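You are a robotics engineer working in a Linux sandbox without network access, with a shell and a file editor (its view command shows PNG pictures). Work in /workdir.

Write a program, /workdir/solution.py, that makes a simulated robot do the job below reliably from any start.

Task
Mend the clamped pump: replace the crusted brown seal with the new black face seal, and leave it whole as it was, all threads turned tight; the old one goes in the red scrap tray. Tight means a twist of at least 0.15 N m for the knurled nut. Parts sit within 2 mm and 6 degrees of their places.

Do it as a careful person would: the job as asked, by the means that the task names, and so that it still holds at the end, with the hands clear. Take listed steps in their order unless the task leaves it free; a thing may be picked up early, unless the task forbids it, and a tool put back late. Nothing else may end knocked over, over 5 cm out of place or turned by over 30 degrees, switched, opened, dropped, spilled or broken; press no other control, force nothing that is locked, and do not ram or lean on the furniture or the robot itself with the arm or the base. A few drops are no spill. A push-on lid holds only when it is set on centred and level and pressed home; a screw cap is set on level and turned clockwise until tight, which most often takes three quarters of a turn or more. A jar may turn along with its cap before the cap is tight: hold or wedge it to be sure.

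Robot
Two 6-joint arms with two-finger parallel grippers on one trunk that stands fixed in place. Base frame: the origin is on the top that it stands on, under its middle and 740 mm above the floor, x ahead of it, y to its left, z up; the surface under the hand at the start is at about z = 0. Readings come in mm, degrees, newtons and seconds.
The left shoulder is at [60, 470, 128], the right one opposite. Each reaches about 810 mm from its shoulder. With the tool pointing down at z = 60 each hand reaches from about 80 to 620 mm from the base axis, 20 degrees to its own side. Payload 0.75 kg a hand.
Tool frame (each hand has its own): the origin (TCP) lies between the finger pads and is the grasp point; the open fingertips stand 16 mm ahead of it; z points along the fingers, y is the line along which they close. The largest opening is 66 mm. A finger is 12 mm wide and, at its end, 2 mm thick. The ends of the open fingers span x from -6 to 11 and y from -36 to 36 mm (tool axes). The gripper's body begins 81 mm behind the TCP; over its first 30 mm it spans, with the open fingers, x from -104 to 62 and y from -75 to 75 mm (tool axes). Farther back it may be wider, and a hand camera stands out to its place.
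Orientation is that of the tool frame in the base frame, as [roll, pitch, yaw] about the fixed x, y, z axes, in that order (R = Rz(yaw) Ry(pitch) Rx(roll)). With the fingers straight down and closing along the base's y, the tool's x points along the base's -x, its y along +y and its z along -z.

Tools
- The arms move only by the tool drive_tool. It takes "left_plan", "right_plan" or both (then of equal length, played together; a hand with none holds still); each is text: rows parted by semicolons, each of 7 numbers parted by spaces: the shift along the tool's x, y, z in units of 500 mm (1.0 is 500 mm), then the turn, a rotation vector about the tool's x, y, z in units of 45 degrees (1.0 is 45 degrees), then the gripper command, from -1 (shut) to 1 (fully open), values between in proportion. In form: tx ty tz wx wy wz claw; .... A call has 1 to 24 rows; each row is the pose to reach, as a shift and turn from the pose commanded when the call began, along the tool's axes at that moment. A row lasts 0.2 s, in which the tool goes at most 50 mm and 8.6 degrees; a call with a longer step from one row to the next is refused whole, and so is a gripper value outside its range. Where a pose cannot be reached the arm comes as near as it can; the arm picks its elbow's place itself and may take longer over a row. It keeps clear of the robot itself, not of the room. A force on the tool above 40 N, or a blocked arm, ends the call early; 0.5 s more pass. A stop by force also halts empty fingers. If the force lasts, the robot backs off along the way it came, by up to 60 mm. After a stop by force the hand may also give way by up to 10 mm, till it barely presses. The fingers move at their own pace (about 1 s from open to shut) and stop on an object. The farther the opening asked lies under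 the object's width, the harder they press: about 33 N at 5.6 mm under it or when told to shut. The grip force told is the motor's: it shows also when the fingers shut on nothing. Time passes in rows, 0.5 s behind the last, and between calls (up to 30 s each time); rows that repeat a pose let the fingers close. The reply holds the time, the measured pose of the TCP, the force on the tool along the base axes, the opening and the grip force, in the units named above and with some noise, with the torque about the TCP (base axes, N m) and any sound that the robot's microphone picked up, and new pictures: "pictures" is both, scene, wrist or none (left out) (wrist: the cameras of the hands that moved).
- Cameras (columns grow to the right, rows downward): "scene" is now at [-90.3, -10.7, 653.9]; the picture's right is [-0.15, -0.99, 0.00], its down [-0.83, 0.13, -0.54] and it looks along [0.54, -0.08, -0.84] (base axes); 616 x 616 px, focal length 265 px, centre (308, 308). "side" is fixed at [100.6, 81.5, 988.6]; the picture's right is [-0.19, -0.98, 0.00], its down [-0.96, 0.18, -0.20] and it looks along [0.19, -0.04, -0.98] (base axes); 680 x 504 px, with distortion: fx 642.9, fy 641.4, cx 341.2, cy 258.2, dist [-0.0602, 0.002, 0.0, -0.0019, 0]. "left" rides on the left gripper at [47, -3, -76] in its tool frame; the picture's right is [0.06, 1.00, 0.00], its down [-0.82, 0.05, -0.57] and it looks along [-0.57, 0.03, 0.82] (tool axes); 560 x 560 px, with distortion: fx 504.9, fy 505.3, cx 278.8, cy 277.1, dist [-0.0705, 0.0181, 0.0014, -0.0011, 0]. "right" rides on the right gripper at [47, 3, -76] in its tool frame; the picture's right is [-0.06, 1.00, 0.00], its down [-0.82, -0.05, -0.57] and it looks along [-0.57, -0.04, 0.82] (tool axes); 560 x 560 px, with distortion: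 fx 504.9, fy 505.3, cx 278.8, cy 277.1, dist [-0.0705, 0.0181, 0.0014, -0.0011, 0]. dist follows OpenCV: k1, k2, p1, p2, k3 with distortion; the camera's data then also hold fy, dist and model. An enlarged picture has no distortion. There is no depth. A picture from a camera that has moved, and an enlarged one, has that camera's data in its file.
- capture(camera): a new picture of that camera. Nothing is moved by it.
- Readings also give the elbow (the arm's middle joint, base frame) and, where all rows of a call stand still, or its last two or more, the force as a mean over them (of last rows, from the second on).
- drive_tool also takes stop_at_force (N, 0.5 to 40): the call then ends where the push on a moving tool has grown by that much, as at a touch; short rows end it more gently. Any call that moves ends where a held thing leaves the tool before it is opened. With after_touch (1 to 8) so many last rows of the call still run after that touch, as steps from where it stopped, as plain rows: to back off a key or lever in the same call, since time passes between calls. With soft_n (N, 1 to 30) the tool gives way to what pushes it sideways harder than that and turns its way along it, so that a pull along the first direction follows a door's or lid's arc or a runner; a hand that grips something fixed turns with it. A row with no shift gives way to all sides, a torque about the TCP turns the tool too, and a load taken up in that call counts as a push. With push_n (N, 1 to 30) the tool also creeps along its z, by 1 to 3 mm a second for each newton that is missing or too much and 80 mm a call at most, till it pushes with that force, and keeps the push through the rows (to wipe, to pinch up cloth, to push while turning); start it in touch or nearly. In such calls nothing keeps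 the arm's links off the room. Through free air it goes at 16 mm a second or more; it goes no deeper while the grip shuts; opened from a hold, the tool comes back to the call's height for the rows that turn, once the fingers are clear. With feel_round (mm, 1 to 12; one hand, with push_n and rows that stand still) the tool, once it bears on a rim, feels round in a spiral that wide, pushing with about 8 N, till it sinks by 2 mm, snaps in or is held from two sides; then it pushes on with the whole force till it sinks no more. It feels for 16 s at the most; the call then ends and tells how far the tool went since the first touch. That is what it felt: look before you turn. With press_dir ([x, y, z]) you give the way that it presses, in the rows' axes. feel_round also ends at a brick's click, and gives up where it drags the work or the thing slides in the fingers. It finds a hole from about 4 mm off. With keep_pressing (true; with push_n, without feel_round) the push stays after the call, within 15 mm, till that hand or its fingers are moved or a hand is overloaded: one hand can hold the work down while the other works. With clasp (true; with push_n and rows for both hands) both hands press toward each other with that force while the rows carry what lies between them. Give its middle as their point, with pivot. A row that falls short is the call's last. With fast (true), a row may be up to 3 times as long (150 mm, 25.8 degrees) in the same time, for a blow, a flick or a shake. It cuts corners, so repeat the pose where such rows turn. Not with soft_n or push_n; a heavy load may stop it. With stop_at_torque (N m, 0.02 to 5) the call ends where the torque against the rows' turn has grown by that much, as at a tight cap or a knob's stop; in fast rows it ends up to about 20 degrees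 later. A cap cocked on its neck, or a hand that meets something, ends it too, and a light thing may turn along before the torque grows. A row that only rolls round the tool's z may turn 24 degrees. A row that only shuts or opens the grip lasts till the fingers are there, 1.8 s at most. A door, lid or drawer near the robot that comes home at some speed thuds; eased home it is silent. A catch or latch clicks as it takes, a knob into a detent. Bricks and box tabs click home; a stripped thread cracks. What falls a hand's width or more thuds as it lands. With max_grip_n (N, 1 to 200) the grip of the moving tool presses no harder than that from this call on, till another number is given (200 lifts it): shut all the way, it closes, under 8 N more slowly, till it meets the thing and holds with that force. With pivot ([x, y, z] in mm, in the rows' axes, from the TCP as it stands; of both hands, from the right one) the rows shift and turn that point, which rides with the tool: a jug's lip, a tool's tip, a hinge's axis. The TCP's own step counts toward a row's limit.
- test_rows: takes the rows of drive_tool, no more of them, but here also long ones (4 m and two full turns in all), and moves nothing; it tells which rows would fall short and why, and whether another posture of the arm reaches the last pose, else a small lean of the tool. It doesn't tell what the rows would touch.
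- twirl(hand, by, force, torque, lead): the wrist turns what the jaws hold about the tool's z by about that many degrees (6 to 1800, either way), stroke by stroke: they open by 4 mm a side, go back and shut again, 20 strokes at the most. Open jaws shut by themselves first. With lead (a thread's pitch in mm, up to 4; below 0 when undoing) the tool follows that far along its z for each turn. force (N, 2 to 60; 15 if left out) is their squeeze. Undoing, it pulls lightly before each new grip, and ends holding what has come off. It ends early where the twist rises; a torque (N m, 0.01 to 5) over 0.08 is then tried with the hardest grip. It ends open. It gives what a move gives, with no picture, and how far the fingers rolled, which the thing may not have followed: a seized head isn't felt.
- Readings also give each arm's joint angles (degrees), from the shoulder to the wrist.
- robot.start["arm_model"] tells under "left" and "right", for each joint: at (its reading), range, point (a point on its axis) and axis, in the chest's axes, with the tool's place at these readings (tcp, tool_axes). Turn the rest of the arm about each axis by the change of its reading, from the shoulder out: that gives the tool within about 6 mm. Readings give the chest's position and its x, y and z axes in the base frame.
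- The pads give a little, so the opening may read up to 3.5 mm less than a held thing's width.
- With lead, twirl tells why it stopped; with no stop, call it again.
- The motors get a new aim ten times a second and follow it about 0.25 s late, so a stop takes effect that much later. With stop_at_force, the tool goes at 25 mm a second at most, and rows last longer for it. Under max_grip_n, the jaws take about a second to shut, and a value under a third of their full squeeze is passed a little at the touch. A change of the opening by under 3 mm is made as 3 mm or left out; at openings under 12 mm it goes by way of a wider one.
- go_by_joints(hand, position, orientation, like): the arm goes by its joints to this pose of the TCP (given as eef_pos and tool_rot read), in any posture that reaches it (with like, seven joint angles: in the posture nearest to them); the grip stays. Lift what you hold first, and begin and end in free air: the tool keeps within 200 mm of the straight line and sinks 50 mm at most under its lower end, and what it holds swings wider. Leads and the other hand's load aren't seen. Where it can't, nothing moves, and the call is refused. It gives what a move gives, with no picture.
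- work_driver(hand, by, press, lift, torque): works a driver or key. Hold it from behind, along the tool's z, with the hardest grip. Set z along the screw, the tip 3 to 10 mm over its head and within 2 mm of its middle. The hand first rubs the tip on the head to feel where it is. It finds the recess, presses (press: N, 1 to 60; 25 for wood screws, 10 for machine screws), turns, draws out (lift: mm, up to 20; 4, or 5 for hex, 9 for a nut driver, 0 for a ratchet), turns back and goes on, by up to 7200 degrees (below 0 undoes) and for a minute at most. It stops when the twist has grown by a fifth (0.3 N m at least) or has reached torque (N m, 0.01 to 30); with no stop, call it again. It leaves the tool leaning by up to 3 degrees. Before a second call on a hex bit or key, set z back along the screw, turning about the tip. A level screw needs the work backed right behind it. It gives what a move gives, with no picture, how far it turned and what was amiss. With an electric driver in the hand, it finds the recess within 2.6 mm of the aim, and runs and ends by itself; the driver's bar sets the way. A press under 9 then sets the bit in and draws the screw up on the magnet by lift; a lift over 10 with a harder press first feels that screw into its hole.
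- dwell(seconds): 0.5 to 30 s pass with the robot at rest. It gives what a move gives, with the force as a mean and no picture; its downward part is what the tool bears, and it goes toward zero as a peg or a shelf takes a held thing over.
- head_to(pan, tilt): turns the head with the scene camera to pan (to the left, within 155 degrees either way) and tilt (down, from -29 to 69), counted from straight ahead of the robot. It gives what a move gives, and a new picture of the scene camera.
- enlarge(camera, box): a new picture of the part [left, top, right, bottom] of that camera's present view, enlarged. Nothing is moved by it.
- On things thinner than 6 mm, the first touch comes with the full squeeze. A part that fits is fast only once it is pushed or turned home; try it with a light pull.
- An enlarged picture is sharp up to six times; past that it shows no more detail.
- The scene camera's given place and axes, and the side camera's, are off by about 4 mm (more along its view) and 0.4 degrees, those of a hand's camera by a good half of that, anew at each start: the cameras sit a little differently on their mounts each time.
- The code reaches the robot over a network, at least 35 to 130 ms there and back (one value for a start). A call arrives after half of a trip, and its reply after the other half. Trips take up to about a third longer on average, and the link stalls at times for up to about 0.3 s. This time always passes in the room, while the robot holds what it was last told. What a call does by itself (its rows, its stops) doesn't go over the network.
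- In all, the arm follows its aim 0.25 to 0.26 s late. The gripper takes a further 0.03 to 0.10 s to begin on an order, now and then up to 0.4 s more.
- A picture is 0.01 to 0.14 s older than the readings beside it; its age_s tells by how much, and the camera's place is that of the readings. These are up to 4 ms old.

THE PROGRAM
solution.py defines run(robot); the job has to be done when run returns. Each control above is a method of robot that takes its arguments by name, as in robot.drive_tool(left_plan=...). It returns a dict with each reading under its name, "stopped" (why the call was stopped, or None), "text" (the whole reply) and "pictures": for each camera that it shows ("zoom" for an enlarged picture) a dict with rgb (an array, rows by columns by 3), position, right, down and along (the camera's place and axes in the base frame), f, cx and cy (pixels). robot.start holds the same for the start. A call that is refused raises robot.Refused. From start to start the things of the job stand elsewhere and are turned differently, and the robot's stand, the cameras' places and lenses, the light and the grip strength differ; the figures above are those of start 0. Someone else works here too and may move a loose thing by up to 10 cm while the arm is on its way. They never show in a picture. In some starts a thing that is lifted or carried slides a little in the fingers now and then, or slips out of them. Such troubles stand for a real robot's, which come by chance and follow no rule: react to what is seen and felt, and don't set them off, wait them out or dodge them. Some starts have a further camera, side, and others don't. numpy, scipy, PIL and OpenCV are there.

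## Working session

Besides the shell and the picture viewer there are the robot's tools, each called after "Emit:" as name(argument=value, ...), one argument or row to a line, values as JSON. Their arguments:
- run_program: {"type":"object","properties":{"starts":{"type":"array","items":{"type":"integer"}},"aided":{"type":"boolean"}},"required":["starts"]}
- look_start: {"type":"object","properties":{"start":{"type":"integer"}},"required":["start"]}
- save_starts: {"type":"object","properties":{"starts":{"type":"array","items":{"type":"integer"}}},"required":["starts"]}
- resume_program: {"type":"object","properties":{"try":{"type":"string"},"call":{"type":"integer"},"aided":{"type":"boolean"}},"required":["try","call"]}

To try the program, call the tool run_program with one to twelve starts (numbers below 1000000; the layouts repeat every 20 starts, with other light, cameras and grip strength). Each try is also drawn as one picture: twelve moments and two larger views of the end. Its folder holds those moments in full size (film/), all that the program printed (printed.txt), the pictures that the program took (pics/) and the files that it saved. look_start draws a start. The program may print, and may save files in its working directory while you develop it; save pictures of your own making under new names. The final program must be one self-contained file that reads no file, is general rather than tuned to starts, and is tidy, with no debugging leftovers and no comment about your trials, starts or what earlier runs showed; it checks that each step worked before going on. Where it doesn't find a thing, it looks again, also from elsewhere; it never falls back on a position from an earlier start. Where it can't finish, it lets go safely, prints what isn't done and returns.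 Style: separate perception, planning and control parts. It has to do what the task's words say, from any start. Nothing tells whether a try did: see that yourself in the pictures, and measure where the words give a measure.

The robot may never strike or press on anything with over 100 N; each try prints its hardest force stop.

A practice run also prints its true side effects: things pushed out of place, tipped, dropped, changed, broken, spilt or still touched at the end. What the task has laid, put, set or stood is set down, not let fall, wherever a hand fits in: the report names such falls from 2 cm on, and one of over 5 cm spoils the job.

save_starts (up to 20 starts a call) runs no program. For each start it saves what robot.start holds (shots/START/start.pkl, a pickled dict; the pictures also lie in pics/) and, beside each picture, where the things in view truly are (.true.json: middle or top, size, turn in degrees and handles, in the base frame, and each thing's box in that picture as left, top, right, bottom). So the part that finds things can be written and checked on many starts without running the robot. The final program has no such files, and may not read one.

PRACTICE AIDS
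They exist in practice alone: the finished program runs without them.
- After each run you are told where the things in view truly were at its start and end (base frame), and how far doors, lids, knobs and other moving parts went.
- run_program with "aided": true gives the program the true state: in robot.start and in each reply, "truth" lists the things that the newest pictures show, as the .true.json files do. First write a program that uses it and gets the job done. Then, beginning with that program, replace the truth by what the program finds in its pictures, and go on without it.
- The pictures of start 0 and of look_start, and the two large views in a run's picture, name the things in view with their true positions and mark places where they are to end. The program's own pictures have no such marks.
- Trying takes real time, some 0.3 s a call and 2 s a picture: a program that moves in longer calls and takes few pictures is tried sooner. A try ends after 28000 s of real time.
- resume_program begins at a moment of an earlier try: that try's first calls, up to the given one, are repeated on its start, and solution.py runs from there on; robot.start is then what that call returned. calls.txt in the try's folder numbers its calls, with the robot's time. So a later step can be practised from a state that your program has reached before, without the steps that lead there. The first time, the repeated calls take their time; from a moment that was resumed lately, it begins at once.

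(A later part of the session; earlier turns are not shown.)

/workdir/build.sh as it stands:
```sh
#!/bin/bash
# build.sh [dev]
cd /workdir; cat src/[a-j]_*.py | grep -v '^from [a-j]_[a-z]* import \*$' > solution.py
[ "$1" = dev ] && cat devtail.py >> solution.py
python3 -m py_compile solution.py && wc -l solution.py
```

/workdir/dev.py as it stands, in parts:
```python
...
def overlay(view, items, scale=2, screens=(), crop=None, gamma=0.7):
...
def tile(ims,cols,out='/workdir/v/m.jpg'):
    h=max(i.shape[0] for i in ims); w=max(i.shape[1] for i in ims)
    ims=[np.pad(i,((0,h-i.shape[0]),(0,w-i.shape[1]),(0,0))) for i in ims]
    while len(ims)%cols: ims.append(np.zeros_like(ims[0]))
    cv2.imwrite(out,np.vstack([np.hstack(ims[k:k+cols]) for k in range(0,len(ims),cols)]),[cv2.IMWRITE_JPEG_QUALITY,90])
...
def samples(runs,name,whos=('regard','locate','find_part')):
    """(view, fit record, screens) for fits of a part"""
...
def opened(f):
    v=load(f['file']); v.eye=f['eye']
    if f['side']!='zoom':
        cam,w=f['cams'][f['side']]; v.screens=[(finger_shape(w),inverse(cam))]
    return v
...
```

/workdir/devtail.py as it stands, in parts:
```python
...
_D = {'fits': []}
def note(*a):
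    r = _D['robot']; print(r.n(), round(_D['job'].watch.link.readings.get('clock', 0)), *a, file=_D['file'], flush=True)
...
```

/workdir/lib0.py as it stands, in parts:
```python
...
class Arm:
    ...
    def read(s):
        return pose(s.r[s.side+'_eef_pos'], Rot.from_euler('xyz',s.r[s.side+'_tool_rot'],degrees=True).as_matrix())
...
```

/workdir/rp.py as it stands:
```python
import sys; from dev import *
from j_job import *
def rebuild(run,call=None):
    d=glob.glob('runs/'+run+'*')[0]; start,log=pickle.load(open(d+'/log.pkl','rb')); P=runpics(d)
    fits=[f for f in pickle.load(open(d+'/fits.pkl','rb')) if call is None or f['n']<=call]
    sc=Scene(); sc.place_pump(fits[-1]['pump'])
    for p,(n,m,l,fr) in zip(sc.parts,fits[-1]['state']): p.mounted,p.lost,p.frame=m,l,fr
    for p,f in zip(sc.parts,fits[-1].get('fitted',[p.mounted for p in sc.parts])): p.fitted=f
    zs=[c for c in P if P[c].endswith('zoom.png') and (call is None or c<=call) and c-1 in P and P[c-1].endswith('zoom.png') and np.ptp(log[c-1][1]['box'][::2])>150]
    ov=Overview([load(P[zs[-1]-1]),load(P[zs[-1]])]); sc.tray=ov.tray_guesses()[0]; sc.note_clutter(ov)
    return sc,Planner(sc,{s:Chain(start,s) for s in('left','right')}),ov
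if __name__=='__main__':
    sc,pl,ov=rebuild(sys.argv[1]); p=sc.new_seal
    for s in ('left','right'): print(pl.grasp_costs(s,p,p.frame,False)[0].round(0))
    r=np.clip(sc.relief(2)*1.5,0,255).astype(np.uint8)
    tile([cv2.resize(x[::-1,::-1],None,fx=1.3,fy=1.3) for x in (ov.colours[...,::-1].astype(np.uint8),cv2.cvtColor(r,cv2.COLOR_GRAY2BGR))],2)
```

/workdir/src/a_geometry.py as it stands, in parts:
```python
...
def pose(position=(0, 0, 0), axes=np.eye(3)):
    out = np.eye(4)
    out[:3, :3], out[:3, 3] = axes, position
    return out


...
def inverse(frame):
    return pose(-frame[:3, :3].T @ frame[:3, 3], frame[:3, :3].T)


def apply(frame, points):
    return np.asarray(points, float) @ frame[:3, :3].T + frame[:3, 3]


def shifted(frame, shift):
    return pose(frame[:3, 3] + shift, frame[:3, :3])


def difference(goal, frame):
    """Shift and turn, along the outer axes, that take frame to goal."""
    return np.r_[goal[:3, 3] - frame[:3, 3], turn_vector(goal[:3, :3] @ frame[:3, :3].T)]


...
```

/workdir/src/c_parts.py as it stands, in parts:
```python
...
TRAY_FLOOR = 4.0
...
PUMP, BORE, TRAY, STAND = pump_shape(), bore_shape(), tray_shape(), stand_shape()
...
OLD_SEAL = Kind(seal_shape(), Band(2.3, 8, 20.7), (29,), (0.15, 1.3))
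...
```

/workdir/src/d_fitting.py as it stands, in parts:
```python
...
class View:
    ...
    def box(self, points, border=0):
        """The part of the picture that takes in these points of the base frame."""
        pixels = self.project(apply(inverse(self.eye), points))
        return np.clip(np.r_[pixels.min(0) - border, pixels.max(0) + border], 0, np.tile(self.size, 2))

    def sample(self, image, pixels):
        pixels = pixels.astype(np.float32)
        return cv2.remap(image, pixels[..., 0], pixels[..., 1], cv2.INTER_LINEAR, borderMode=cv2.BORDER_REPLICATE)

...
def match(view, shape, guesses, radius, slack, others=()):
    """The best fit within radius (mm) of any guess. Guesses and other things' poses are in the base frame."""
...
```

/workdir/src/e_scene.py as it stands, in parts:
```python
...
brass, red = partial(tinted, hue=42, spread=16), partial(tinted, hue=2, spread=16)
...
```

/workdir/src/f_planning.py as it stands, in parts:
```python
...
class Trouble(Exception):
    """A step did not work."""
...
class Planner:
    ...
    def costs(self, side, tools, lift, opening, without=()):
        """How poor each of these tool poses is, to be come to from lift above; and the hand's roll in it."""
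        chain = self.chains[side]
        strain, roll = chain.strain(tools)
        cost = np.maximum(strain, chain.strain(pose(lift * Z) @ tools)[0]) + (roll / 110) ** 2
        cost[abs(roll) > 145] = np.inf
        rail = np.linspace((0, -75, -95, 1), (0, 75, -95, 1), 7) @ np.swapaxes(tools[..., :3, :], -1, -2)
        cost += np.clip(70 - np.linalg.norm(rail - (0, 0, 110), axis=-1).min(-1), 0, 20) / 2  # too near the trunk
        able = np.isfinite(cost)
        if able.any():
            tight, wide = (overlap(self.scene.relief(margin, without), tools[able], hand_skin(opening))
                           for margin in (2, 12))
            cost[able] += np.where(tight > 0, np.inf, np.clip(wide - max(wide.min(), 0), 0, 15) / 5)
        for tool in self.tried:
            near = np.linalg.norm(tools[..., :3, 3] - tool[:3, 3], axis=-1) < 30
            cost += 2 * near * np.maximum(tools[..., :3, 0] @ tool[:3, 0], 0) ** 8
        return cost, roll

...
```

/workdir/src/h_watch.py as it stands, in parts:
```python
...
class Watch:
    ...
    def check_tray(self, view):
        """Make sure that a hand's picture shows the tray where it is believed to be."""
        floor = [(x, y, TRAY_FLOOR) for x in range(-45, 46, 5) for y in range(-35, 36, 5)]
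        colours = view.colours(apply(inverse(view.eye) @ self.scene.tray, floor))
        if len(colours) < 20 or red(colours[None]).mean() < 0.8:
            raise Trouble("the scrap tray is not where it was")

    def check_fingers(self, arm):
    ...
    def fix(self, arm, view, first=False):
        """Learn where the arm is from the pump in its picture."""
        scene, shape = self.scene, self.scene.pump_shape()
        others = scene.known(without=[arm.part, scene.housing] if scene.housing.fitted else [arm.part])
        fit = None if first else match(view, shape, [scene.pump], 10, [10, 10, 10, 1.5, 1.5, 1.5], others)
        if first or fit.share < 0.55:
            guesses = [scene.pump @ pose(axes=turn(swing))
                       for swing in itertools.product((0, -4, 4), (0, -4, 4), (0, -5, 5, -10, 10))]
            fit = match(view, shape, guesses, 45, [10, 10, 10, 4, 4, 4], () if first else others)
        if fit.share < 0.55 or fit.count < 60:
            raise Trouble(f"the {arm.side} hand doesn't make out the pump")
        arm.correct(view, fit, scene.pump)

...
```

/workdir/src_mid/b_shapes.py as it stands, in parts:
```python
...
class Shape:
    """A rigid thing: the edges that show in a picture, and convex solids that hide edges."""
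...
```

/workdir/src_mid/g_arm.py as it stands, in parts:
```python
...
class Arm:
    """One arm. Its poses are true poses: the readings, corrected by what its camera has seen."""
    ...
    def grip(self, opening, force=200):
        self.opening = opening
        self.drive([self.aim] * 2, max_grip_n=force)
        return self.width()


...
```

```bash
cd /workdir && cat > t11.py <<'EOF'
from rp import *
ims=[]
for d in sorted(glob.glob('runs/02[23]*')):
    S=[f for f in samples([d[5:]],'old',('regard',))]
    if not S: continue
    f=S[-1]; sc,pl,ov=rebuild(d[5:],f['n']); v=opened(f); v.screens.append((OLD_SEAL.shape,f['frame']))
    out=[]
    for sh in ((0,0),(0,30),(30,0),(0,-60),(-60,0)):
        G=shifted(sc.tray,(*sh,0))
        ft=match(v,TRAY,[G],12,[6,6,4,1,1,4],[(PUMP,sc.pump)]); out.append(f'{ft.share:.2f}/{ft.count}')
        if sh==(0,0):
            out.append(str(difference(v.eye@ft.frame,G).round(0))); ims.append(overlay(v,[(TRAY,ft.frame)],1,v.screens)[::1])
    print(d[9:],*out)
tile([cv2.resize(i,(330,330),interpolation=cv2.INTER_AREA) for i in ims[:12]],4)
EOF
timeout 500 python3 t11.py
```

```text
start40 0.99/68 [ 1.  0. -2. -0.  0. -0.] 0.08/6 0.54/32 0.29/5 0.15/3
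start41 1.00/31 [-1. -4. -3. -0.  0. -0.] 0.56/29 0.53/30 0.17/4 0.83/29
start42 1.00/49 [ 2. -0. -2. -0. -0. -0.] 0.29/27 0.83/25 0.30/8 1.00/16
start43 1.00/53 [ 2. -2. -2.  0.  0. -0.] 0.97/34 1.00/31 0.04/1 1.00/17
start44 1.00/47 [ 2. -1. -1. -0. -0. -0.] 0.44/33 0.66/35 0.25/3 0.74/20
start45 1.00/57 [ 0. -5. -3. -0.  0. -1.] 0.40/29 0.80/28 0.72/21 0.81/30
start46 1.00/50 [-0.  0. -0.  0.  0. -0.] 0.31/24 0.55/21 0.59/13 1.00/15
start47 1.00/41 [-1.  0. -1. -0.  0. -1.] 0.43/30 0.73/30 0.24/8 0.94/15
start49 1.00/53 [ 5.  3. -1.  0.  0. -0.] 0.81/34 1.00/30 0.06/2 0.94/16
start50 0.98/60 [-1. -0. -2.  0. -0. -0.] 0.37/32 0.70/26 0.82/27 0.67/20
start51 1.00/28 [-1. -2. -3. -0.  0.  0.] 0.45/29 0.34/16 0.45/5 0.83/25
start52 1.00/50 [-1.  1. -1. -0.  0.  0.] 0.46/36 0.64/27 0.43/9 0.95/19
start53 0.95/41 [ 1.  3.  1. -0.  0. -1.] 0.48/36 0.38/20 0.45/5 0.54/13
start54 0.91/52 [ 2.  3. -0. -0. -0. -0.] 0.29/27 0.94/32 1.00/17 1.00/18
start55 1.00/60 [-2. -1. -2. -0. -0. -0.] 0.25/24 0.43/18 0.61/14 0.95/18
start56 1.00/49 [ 1.  2.  0.  0. -0. -0.] 0.41/31 0.63/24 0.55/11 1.00/16
start57 1.00/62 [-0. -1. -1. -0. -0.  0.] 0.28/28 0.92/35 0.53/18 1.00/19
start58 1.00/25 [-0.  1. -0.  0.  0. -0.] 0.50/17 0.36/21 0.00/0 0.74/32
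start59 1.00/60 [ 1.  3. -1. -0. -0. -0.] 0.39/36 0.50/16 0.61/17 0.38/6
```

View /workdir/v/m.jpg

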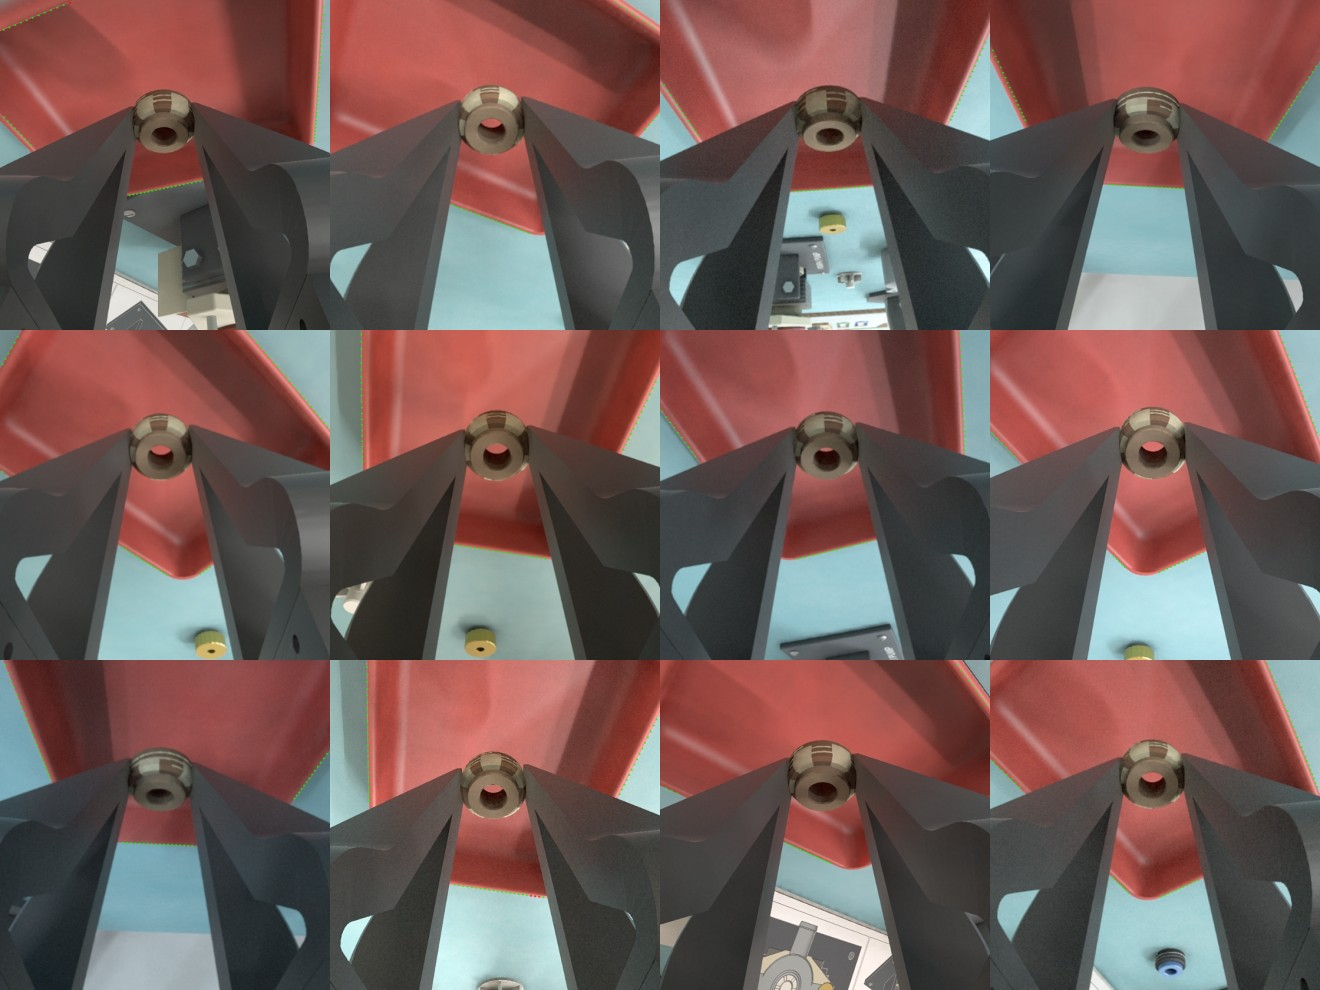

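```bash
cd /workdir && python3 - <<'EOF'
def sub(f,a,b,n=1):
    s=open(f).read(); assert s.count(a)>=1,(f,a); open(f,'w').write(s.replace(a,b) if n==0 else s.replace(a,b,n))
sub('src/h_watch.py','''        """Make sure that a hand's picture shows the tray where it is believed to be."""
        floor = [(x, y, TRAY_FLOOR) for x in range(-45, 46, 5) for y in range(-35, 36, 5)]
        colours = view.colours(apply(inverse(view.eye) @ self.scene.tray, floor))
        if len(colours) < 20 or red(colours[None]).mean() < 0.8:
            raise Trouble("the scrap tray is not where it was")
''','''        """Make sure that a hand's picture is red just inside where the tray's rim should be, and not just outside."""
        for margin in (-12, 12):
            ring = Shape()
            ring.box((-55 - margin, 55 + margin), (-45 - margin, 45 + margin), (0, 28), rims=(False, True))
            colours = view.colours(apply(inverse(view.eye) @ self.scene.tray, ring.points))
            if len(colours) > 10 and (red(colours[None]) == (margin < 0)).mean() < 0.7:
                raise Trouble("the scrap tray is not where it was")
''')
EOF
cat > t11.py <<'EOF'
from rp import *
for d in sorted(glob.glob('runs/02[23]*')):
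    S=[f for f in samples([d[5:]],'old',('regard',))]
    if not S: continue
    f=S[-1]; sc,pl,ov=rebuild(d[5:],f['n']); v=opened(f); v.screens.append((OLD_SEAL.shape,f['frame']))
    out=[]
    for sh in ((0,0),(0,30),(30,0),(0,-60),(-60,0)):
        o=[]
        for margin in (-12, 12):
            ring = Shape()
            ring.box((-55 - margin, 55 + margin), (-45 - margin, 45 + margin), (0, 28), rims=(False, True))
            c = v.colours(apply(inverse(v.eye) @ shifted(sc.tray,(*sh,0)), ring.points))
            o.append(f'{(red(c[None]) == (margin < 0)).mean():.2f}' if len(c)>10 else ' -- ')
        out.append('/'.join(o))
    print(d[9:],*out)
EOF
timeout 500 python3 t11.py
```

```text
start40 1.00/1.00 0.31/0.36 0.70/0.41 1.00/0.00 0.95/0.04
start41 1.00/1.00 1.00/0.53 0.55/0.50 1.00/0.19 1.00/0.00
start42 1.00/1.00 0.53/0.59 1.00/0.55 0.91/1.00 1.00/0.39
start43 1.00/1.00 1.00/0.38 0.86/0.54 0.00/0.59 1.00/0.38
start44 1.00/1.00 0.96/0.55 0.74/0.58 1.00/0.21 1.00/0.00
start45 1.00/1.00 0.59/0.69 1.00/0.55 1.00/0.44 1.00/0.51
start46 0.99/1.00 0.65/0.65 0.99/0.61 0.97/0.42 1.00/0.10
start47 1.00/1.00 0.77/0.71 0.90/0.62 1.00/0.17 1.00/0.00
start49 1.00/1.00 1.00/0.43 0.91/0.54 0.07/0.65 1.00/0.42
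start50 1.00/1.00 0.61/0.60 1.00/0.49 1.00/0.56 1.00/0.44
start51 1.00/1.00 0.97/0.57 0.67/0.55 1.00/0.07 1.00/0.00
start52 1.00/1.00 0.77/0.67 0.88/0.62 1.00/0.30 1.00/0.00
start53 1.00/1.00 0.99/0.53 0.74/0.54 1.00/0.19 0.98/0.00
start54 1.00/1.00 0.69/0.55 1.00/0.51 0.99/0.78 1.00/0.24
start55 0.99/1.00 0.63/0.55 0.92/0.52 0.95/0.91 1.00/0.37
start56 1.00/1.00 0.69/0.71 1.00/0.61 1.00/0.48 1.00/0.00
start57 1.00/1.00 0.69/0.52 0.87/0.52 0.99/0.75 1.00/0.35
start58 1.00/1.00 1.00/0.53 0.59/0.38 1.00/0.41 1.00/0.00
start59 1.00/1.00 0.67/0.71 0.90/0.55 0.99/0.89 1.00/0.31
```

```bash
cd /workdir && sed -i 's/(margin < 0)).mean() < 0.7/(margin < 0)).mean() < 0.8/' src/h_watch.py && ./build.sh dev
```

```text
2071 solution.py
```

Emit:
run_program(
  starts=[59,70,60],
  aided=true,
)

```text
start 59: the program ran to its end; ended at 1115 s after 719 calls; force stops 0; side effects: none; picture: runs/025_start59/film.png
truly, at the start (base frame, mm): black face seal middle [91.0, 53.0, 6.0], turned -13.0 degrees; pump housing middle [172.0, 100.0, 105.0], turned -90.0 degrees; pump impeller middle [185.0, 100.0, 96.0], turned -90.0 degrees; knurled nut middle [185.0, 146.0, 118.0], turned -90.0 degrees; knurled nut middle [185.0, 54.0, 118.0], turned -90.0 degrees; scrap top [125.0, -180.0, 4.0], turned -90.0 degrees; leaflet middle [428.0, 68.0, 133.0], turned -86.0 degrees; parts bin middle [475.0, -460.0, 63.0], turned -93.0 degrees
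truly, at the end (base frame, mm): black face seal middle [185.0, 100.0, 80.0], turned 0.0 degrees; pump housing middle [172.0, 100.0, 105.0], turned -90.0 degrees; pump impeller middle [185.0, 100.0, 96.0], turned -91.0 degrees; knurled nut middle [185.0, 146.0, 118.0], turned 179.0 degrees; knurled nut middle [185.0, 54.0, 118.0], turned -157.0 degrees; crusted brown seal middle [125.0, -178.0, 10.0], turned -72.0 degrees; scrap top [125.0, -179.0, 4.0], turned -90.0 degrees; parts bin middle [475.0, -460.0, 63.0], turned -93.0 degrees; red scrap tray middle [125.0, -179.0, 14.0], turned -90.0 degrees; pipe elbow middle [515.0, 520.0, 24.0], turned -60.0 degrees; leaflet middle [428.0, 68.0, 133.0], turned -86.0 degrees
  the left arm stopped: out of reach
  the left nut is not where it was
The pump is mended.
real 1210 cpu 36 calls 719

start 70: the program ran to its end; ended at 1137 s after 693 calls; force stops 0; side effects: none; picture: runs/025_start70/film.png
truly, at the start (base frame, mm): black face seal middle [82.0, 48.0, 6.0], turned -143.0 degrees; pump housing middle [172.0, 0.0, 105.0], turned -90.0 degrees; pump impeller middle [185.0, 0.0, 96.0], turned -90.0 degrees; knurled nut middle [185.0, 46.0, 118.0], turned -90.0 degrees; knurled nut middle [185.0, -46.0, 118.0], turned -90.0 degrees; scrap top [125.0, -280.0, 4.0], turned -90.0 degrees; leaflet middle [473.0, -41.0, 133.0], turned -86.0 degrees; red scrap tray middle [125.0, -280.0, 14.0], turned -90.0 degrees
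truly, at the end (base frame, mm): black face seal middle [185.0, 0.0, 80.0], turned -164.0 degrees; pump housing middle [172.0, 0.0, 105.0], turned -90.0 degrees; pump impeller middle [185.0, 0.0, 96.0], turned -90.0 degrees; knurled nut middle [185.0, 46.0, 118.0], turned -175.0 degrees; knurled nut middle [185.0, -46.0, 118.0], turned 166.0 degrees; crusted brown seal middle [126.0, -280.0, 10.0], turned -89.0 degrees; scrap top [125.0, -280.0, 4.0], turned -90.0 degrees; red scrap tray middle [125.0, -280.0, 14.0], turned -90.0 degrees; pipe elbow middle [515.0, 420.0, 24.0], turned -60.0 degrees; parts bin middle [475.0, -560.0, 63.0], turned -93.0 degrees; hose clip middle [475.0, 560.0, 6.0], turned -20.0 degrees; leaflet middle [473.0, -41.0, 133.0], turned -86.0 degrees
The pump is mended.
real 1233 cpu 36 calls 693

start 60: the program ran to its end; ended at 723 s after 435 calls; force stops 0; side effects: none; picture: runs/025_start60/film.png
truly, at the start (base frame, mm): black face seal middle [314.0, 114.0, 6.0], turned -96.0 degrees; pump housing middle [322.0, 0.0, 105.0], turned -90.0 degrees; pump impeller middle [335.0, 0.0, 96.0], turned -90.0 degrees; knurled nut middle [335.0, 46.0, 118.0], turned -90.0 degrees; knurled nut middle [335.0, -46.0, 118.0], turned -90.0 degrees; scrap top [297.0, -130.0, 4.0], turned 158.0 degrees; red scrap tray middle [297.0, -130.0, 14.0], turned 158.0 degrees; leaflet middle [580.0, 52.0, 133.0], turned -100.0 degrees
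truly, at the end (base frame, mm): black face seal middle [335.0, 0.0, 80.0], turned -82.0 degrees; pump housing middle [322.0, 1.0, 105.0], turned -90.0 degrees; pump impeller middle [335.0, 0.0, 96.0], turned -91.0 degrees; knurled nut middle [388.0, 141.0, 6.0], turned -130.0 degrees; knurled nut middle [209.0, -79.0, 6.0], turned -179.0 degrees; crusted brown seal middle [297.0, -126.0, 10.0], turned -98.0 degrees; scrap top [297.0, -130.0, 4.0], turned 158.0 degrees; red scrap tray middle [297.0, -130.0, 14.0], turned 158.0 degrees
  the right hand doesn't make out the pump
  the right hand doesn't make out the pump
  the right hand doesn't make out the pump
  the right hand doesn't make out the pump
  the right hand doesn't make out the pump
  the right hand doesn't make out the pump
Could not put on the housing: it didn't work in several tries.
Not done: put on the housing; put on the left nut; run the left nut down; put on the right nut; turn the right nut snug; tighten the left nut; tighten the right nut; check the pump and the tray.
real 773 cpu 36 calls 435
```

```bash
cd /workdir; grep -n -B14 -A12 TROUBLE runs/025_start60/notes.txt | head -90; grep -n -B10 -A14 TROUBLE runs/025_start59/notes.txt | cut -c1-170 | head -80
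```

```text
252-374 633       fix open 0.84 99 [ 0.02 -0.67 -0.67 -0.27 -0.06 -0.11] 0
253-376 635       regard housing 0.9 271 [ 0.03  0.02  0.02  0.01 -0.05 -0.02] 0
254-376 635   held housing [16.14 -0.07 56.93] tilt 0.1 w 26.0
255-376 635       fix open 0.82 107 [ 0.15  0.03 -0.07 -0.07 -0.01 -0.04] 0
256-378 637       regard housing 0.89 267 [-0.01  0.01  0.01  0.01  0.01 -0.02] 0
257-378 637   held housing [16.14 -0.06 56.92] tilt 0.1 w 26.0
258-378 637       fix open 0.85 116 [ 0.28  0.07  0.01  0.07 -0.12  0.01] 0
259-385 646       regard housing 0.89 268 [ 0.02  0.02 -0.02  0.01 -0.01 -0.08] 0
260-385 646   held housing [16.12 -0.05 56.94] tilt 0.0 w 26.0
261-385 646       fix open 0.87 116 [ 0.02  0.25  0.13  0.06 -0.05 -0.06] 0
262-393 659   lower 0.3 [ 0.11  0.31  0.28  0.21 -0.47  0.15] [-1.3, -1.3, 4.2]
263-394 661   press 6 [346.46  -1.07 133.58] 16.5 [3.1, 7.7, 15.8]
264-395 662   press 10 [346.46  -1.07 133.57] 16.5 [-1.2, -2.3, 12.8]
265-399 667       fix open 0.8 35 [-0.09 -0.06  0.25 -0.07  0.08  0.21] 0
266:399 667 TROUBLE the right hand doesn't make out the pump
267-400 671   at right [ 260. -380.  291.] [2.6 1.  1.1]
268-404 671  plan housing right 5.5 final from [347.08  -0.63  74.3 ] to [346.5   -1.16  74.  ] az 15 15 tilt -16
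269-405 677   at right [346.  -1. 174.] [-2.1  0.6 -1.4]
270-406 677       fix open 0.78 36 [-0.44 -0.52  1.27  0.23 -0.25  0.16] 0
271:406 677 TROUBLE the right hand doesn't make out the pump
272-407 682   at right [ 260. -380.  291.] [ 0.9 -1.6  1.4]
273-411 682  plan housing right 5.5 final from [347.08  -0.63  74.3 ] to [346.5   -1.16  74.  ] az 15 15 tilt -16
274-412 687   at right [346.  -1. 174.] [-1.  -0.3 -0.4]
275-413 687       fix open 0.85 33 [-0.33 -0.62  1.53  0.1  -0.26  0.12] 0
276:413 687 TROUBLE the right hand doesn't make out the pump
277-414 692   at right [ 260. -380.  291.] [ 3.   0.9 -0.8]
278-418 692  plan housing right 5.5 final from [347.08  -0.63  74.3 ] to [346.5   -1.16  74.  ] az 15 15 tilt -16
279-419 698   at right [346.  -1. 174.] [-2.4 -1.3  1.1]
280-420 698       fix open 0.84 37 [-0.5  -0.45  1.16  0.17 -0.19  0.05] 0
281:420 698 TROUBLE the right hand doesn't make out the pump
282-421 702   at right [ 260. -380.  291.] [ 0.8  0.5 -0.7]
283-425 702  plan housing right 5.5 final from [347.08  -0.63  74.3 ] to [346.5   -1.16  74.  ] az 15 15 tilt -16
284-426 708   at right [346.  -1. 174.] [ 0.7 -0.9 -1.2]
285-427 708       fix open 0.86 31 [-0.31 -0.23  1.42  0.18 -0.25  0.18] 0
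286:427 708 TROUBLE the right hand doesn't make out the pump
287-428 712   at right [ 260. -380.  291.] [-0.8 -0.5  1.5]
288-432 712  plan housing right 5.5 final from [347.08  -0.63  74.3 ] to [346.5   -1.16  74.  ] az 15 15 tilt -16
289-433 718   at right [346.  -1. 174.] [-1.2 -1.3 -2.1]
290-434 718       fix open 0.85 39 [-0.53 -0.52  0.85  0.18 -0.24 -0.2 ] 0
291:434 718 TROUBLE the right hand doesn't make out the pump
292:434 718 TROUBLE it didn't work in several tries
293-435 723   at right [ 260. -380.  291.] [-0.   0.3  1.8]
179-253 433       regard old 0.64 105 [-0.   -0.04  0.02 -0.13  0.04 -0.02] 1
180-253 433   held old seal [ 3.55 -0.   18.66] tilt 0.4 w 19.9
181-258 442   lower -0.1 [ 0.65  1.38 -0.13  0.87 -0.13 -0.14] [-3.7, -9.5, 12.5]
182-262 447       locate old 0.74 156 [ 0.44  0.12  0.82 -1.42 -0.03 -0.1 ] 1
183-262 447 STEP put_on ['new seal']
184-264 453   at right [ 260. -380.  291.] [1.9 0.2 2. ]
185-266 453  plan new seal left 4.8 final from [96.09 51.08  0.  ] to [189.11  99.05  74.  ] az -165 -120 tilt -8
186-268 462   at left [96. 51. 50.] [-0.1  1.  -0.6]
187-269 462       locate new 0.91 202 [-0.32  2.01 -0.11 -1.2   1.79  0.19] 0
188-270 463    TEXT drive_tool left hand out of reach, approached as far as the arm can: row 2 (row 2: the arm would meet the robot's body; short by 5.0 mm and 0.0 degree
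189:271 464 TROUBLE the left arm stopped: out of reach
190-273 472   at left [260. 380. 291.] [ 0.2 -0.2 -0. ]
191-277 472  plan new seal left 3.8 final from [96.26 53.55 -0.23] to [189.11  99.05  74.  ] az -90 -75 tilt -8
192-278 478   at left [96. 53. 50.] [-0.3  0.9  0.3]
193-279 478       locate new 0.91 204 [ 1.04  0.12 -0.29 -1.38 -0.46  0.28] 0
194-281 480       locate new 0.94 204 [ 0.2  -0.26  0.16 -1.38 -0.14  0.11] 0
195-289 492   grip 20.3 33.3 3
196-291 494       regard new 0.89 153 [-0.12  0.48  0.36  0.01  0.02  0.02] 0
197-291 494   held new seal [ 3.43 -0.04 18.57] tilt 0.2 w 20.3
198-292 498   at left [189.  98. 132.] [-0.3  0.6  0.9]
199-293 498       regard new 0.9 154 [-0.01 -0.01  0.04 -0.07 -0.16  0.01] 0
200-293 498   held new seal [ 3.42 -0.05 18.54] tilt 0.2 w 20.3
201-293 498       fix open 0.84 315 [-0.14  2.06  1.27  0.25  0.05  0.06] 0
202-295 500       regard new 0.89 152 [-0.01  0.01 -0.02  0.06 -0.06  0.  ] 0
203-295 500   held new seal [ 3.43 -0.06 18.55] tilt 0.2 w 20.3
--
280-425 679   lower 0.1 [ 0.32 -0.51  0.14 -0.64 -0.29  0.13] [2.2, -2.5, 12.5]
281-426 680   press 6 [191.32  98.67 131.7 ] 0.9 [2.7, -7.5, 16.1]
282-427 681   press 10 [191.31  98.67 131.69] 0.9 [1.8, -5.4, 16.4]
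283-431 685       fix open 0.93 150 [ 0.43 -0.09 -0.01  0.11 -0.35  0.07] 0
284-431 685       locate housing 0.88 338 [-0.1   0.57 -0.1   0.85  0.1  -0.  ] 1
285-431 685 STEP put_on ['left nut']
286-432 690   at left [260. 380. 291.] [-0.6 -0.9  1.1]
287-434 690  plan left nut left 0.0 final from [220.33 259.47   0.04] to [189.01 145.05 112.  ] az -45 -60 tilt 0
288-435 695   at left [222. 258.  50.] [0.8 0.3 0.2]
289-436 695       locate nut 0.01 1 [  1.35 -11.59   4.35   0.03   0.06  -0.  ] 0
290:436 695 TROUBLE the left nut is not where it was
291-437 699   at left [260. 380. 291.] [0.5 0.5 1. ]
292-440 703   at left [184. 341. 100.] [-0.3  1.4 -0.7]
293-442 703       match_any nut 0.82 112 [ 2.7  -0.8  -0.28  0.45  0.19 -0.03] 0
294-442 703       match_any nut 0.37 53 [  5.21  -3.39  -5.28   2.81   7.23 -11.98] 90
295-442 703       match_any nut 0.62 110 [ 2.23 -0.73  2.77 -0.33 -1.48 -0.02] 180
296-442 703   seek left nut [207.76 327.64   0.  ] 3 found [210.48 326.8    6.21] tilt 0 mounted False
297-443 707   at left [260. 380. 291.] [ 0.   1.7 -1.5]
298-445 707  plan left nut left 0.0 final from [210.43 326.82   0.  ] to [189.01 145.05 112.  ] az -45 -75 tilt 0
299-446 712   at left [212. 325.  50.] [ 0.1 -1.8 -0.3]
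300-447 712       locate nut 0.84 112 [-0.44  0.09  0.3   0.25  0.13  0.14] 0
301-449 713       locate nut 0.86 115 [ 0.22  0.41  0.22 -0.1   0.27  0.07] 0
302-451 716   grip 19.5 33.1 -1
303-453 718       regard nut 0.98 87 [-0.32 -0.24  0.33 -0.18  0.32  0.05] 0
304-453 718   held left nut [ 2.38  0.02 20.14] tilt 0.4 w 19.5
```

```bash
cd /workdir && python3 - <<'EOF'
def sub(f,a,b,n=1):
    s=open(f).read(); assert s.count(a)>=1,(f,a); open(f,'w').write(s.replace(a,b) if n==0 else s.replace(a,b,n))
sub('src/h_watch.py','''        if fit.share < 0.55 or fit.count < 60:
''','''        if fit.count < 15 or fit.share < (0.55 if fit.count >= 60 else 0.68):
''')
sub('src/f_planning.py','''axis=-1) < 30
''','''axis=-1) < 60
''')
EOF
cat > devextra.py <<'EOF'
import random
_follow = Arm.follow
_inj = {}
def _f(arm, path, learn=True):
    if 'plan' not in _inj:
        rnd = _inj['rnd'] = random.Random(str(_D['robot'].start['left_eef_pos']) + str(_D['robot'].start['right_force']))
        keys = [('left nut', 1), ('right nut', 1), ('housing', 1), ('impeller', 1), ('old seal', 1), ('new seal', 1), ('impeller', 2), ('housing', 2), ('left nut', 2), ('right nut', 2)]
        _inj['plan'] = {k: rnd.choice([0.0, 0.25, 0.4, 0.55, 0.7, 1.0]) for k in rnd.sample(keys, 2)}; _inj['n'] = {}
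        note('INJECT', _inj['plan'])
    if arm.part and sys._getframe(1).f_code.co_name == 'travel' and sys._getframe(2).f_code.co_name in ('set_down', 'insert'):
        name = arm.part.name
        key = (name, 2 if sys._getframe(2).f_code.co_name == 'insert' and name != 'new seal' else 1)
        if key in _inj['plan']:
            k = int(len(path) * _inj['plan'].pop(key))
            if k: _follow(arm, path[:k], False)
            note('DROP', name, (arm.pose() @ arm.held)[:3, 3]); print('  injected drop', name, (arm.pose() @ arm.held)[:3, 3].round())
            arm.grip(arm.band.width + 6); arm.grip(0)
            raise Trouble('injected')
    return _follow(arm, path, learn)
Arm.follow = _f
EOF
./build.sh dev
```

```text
2071 solution.py
```

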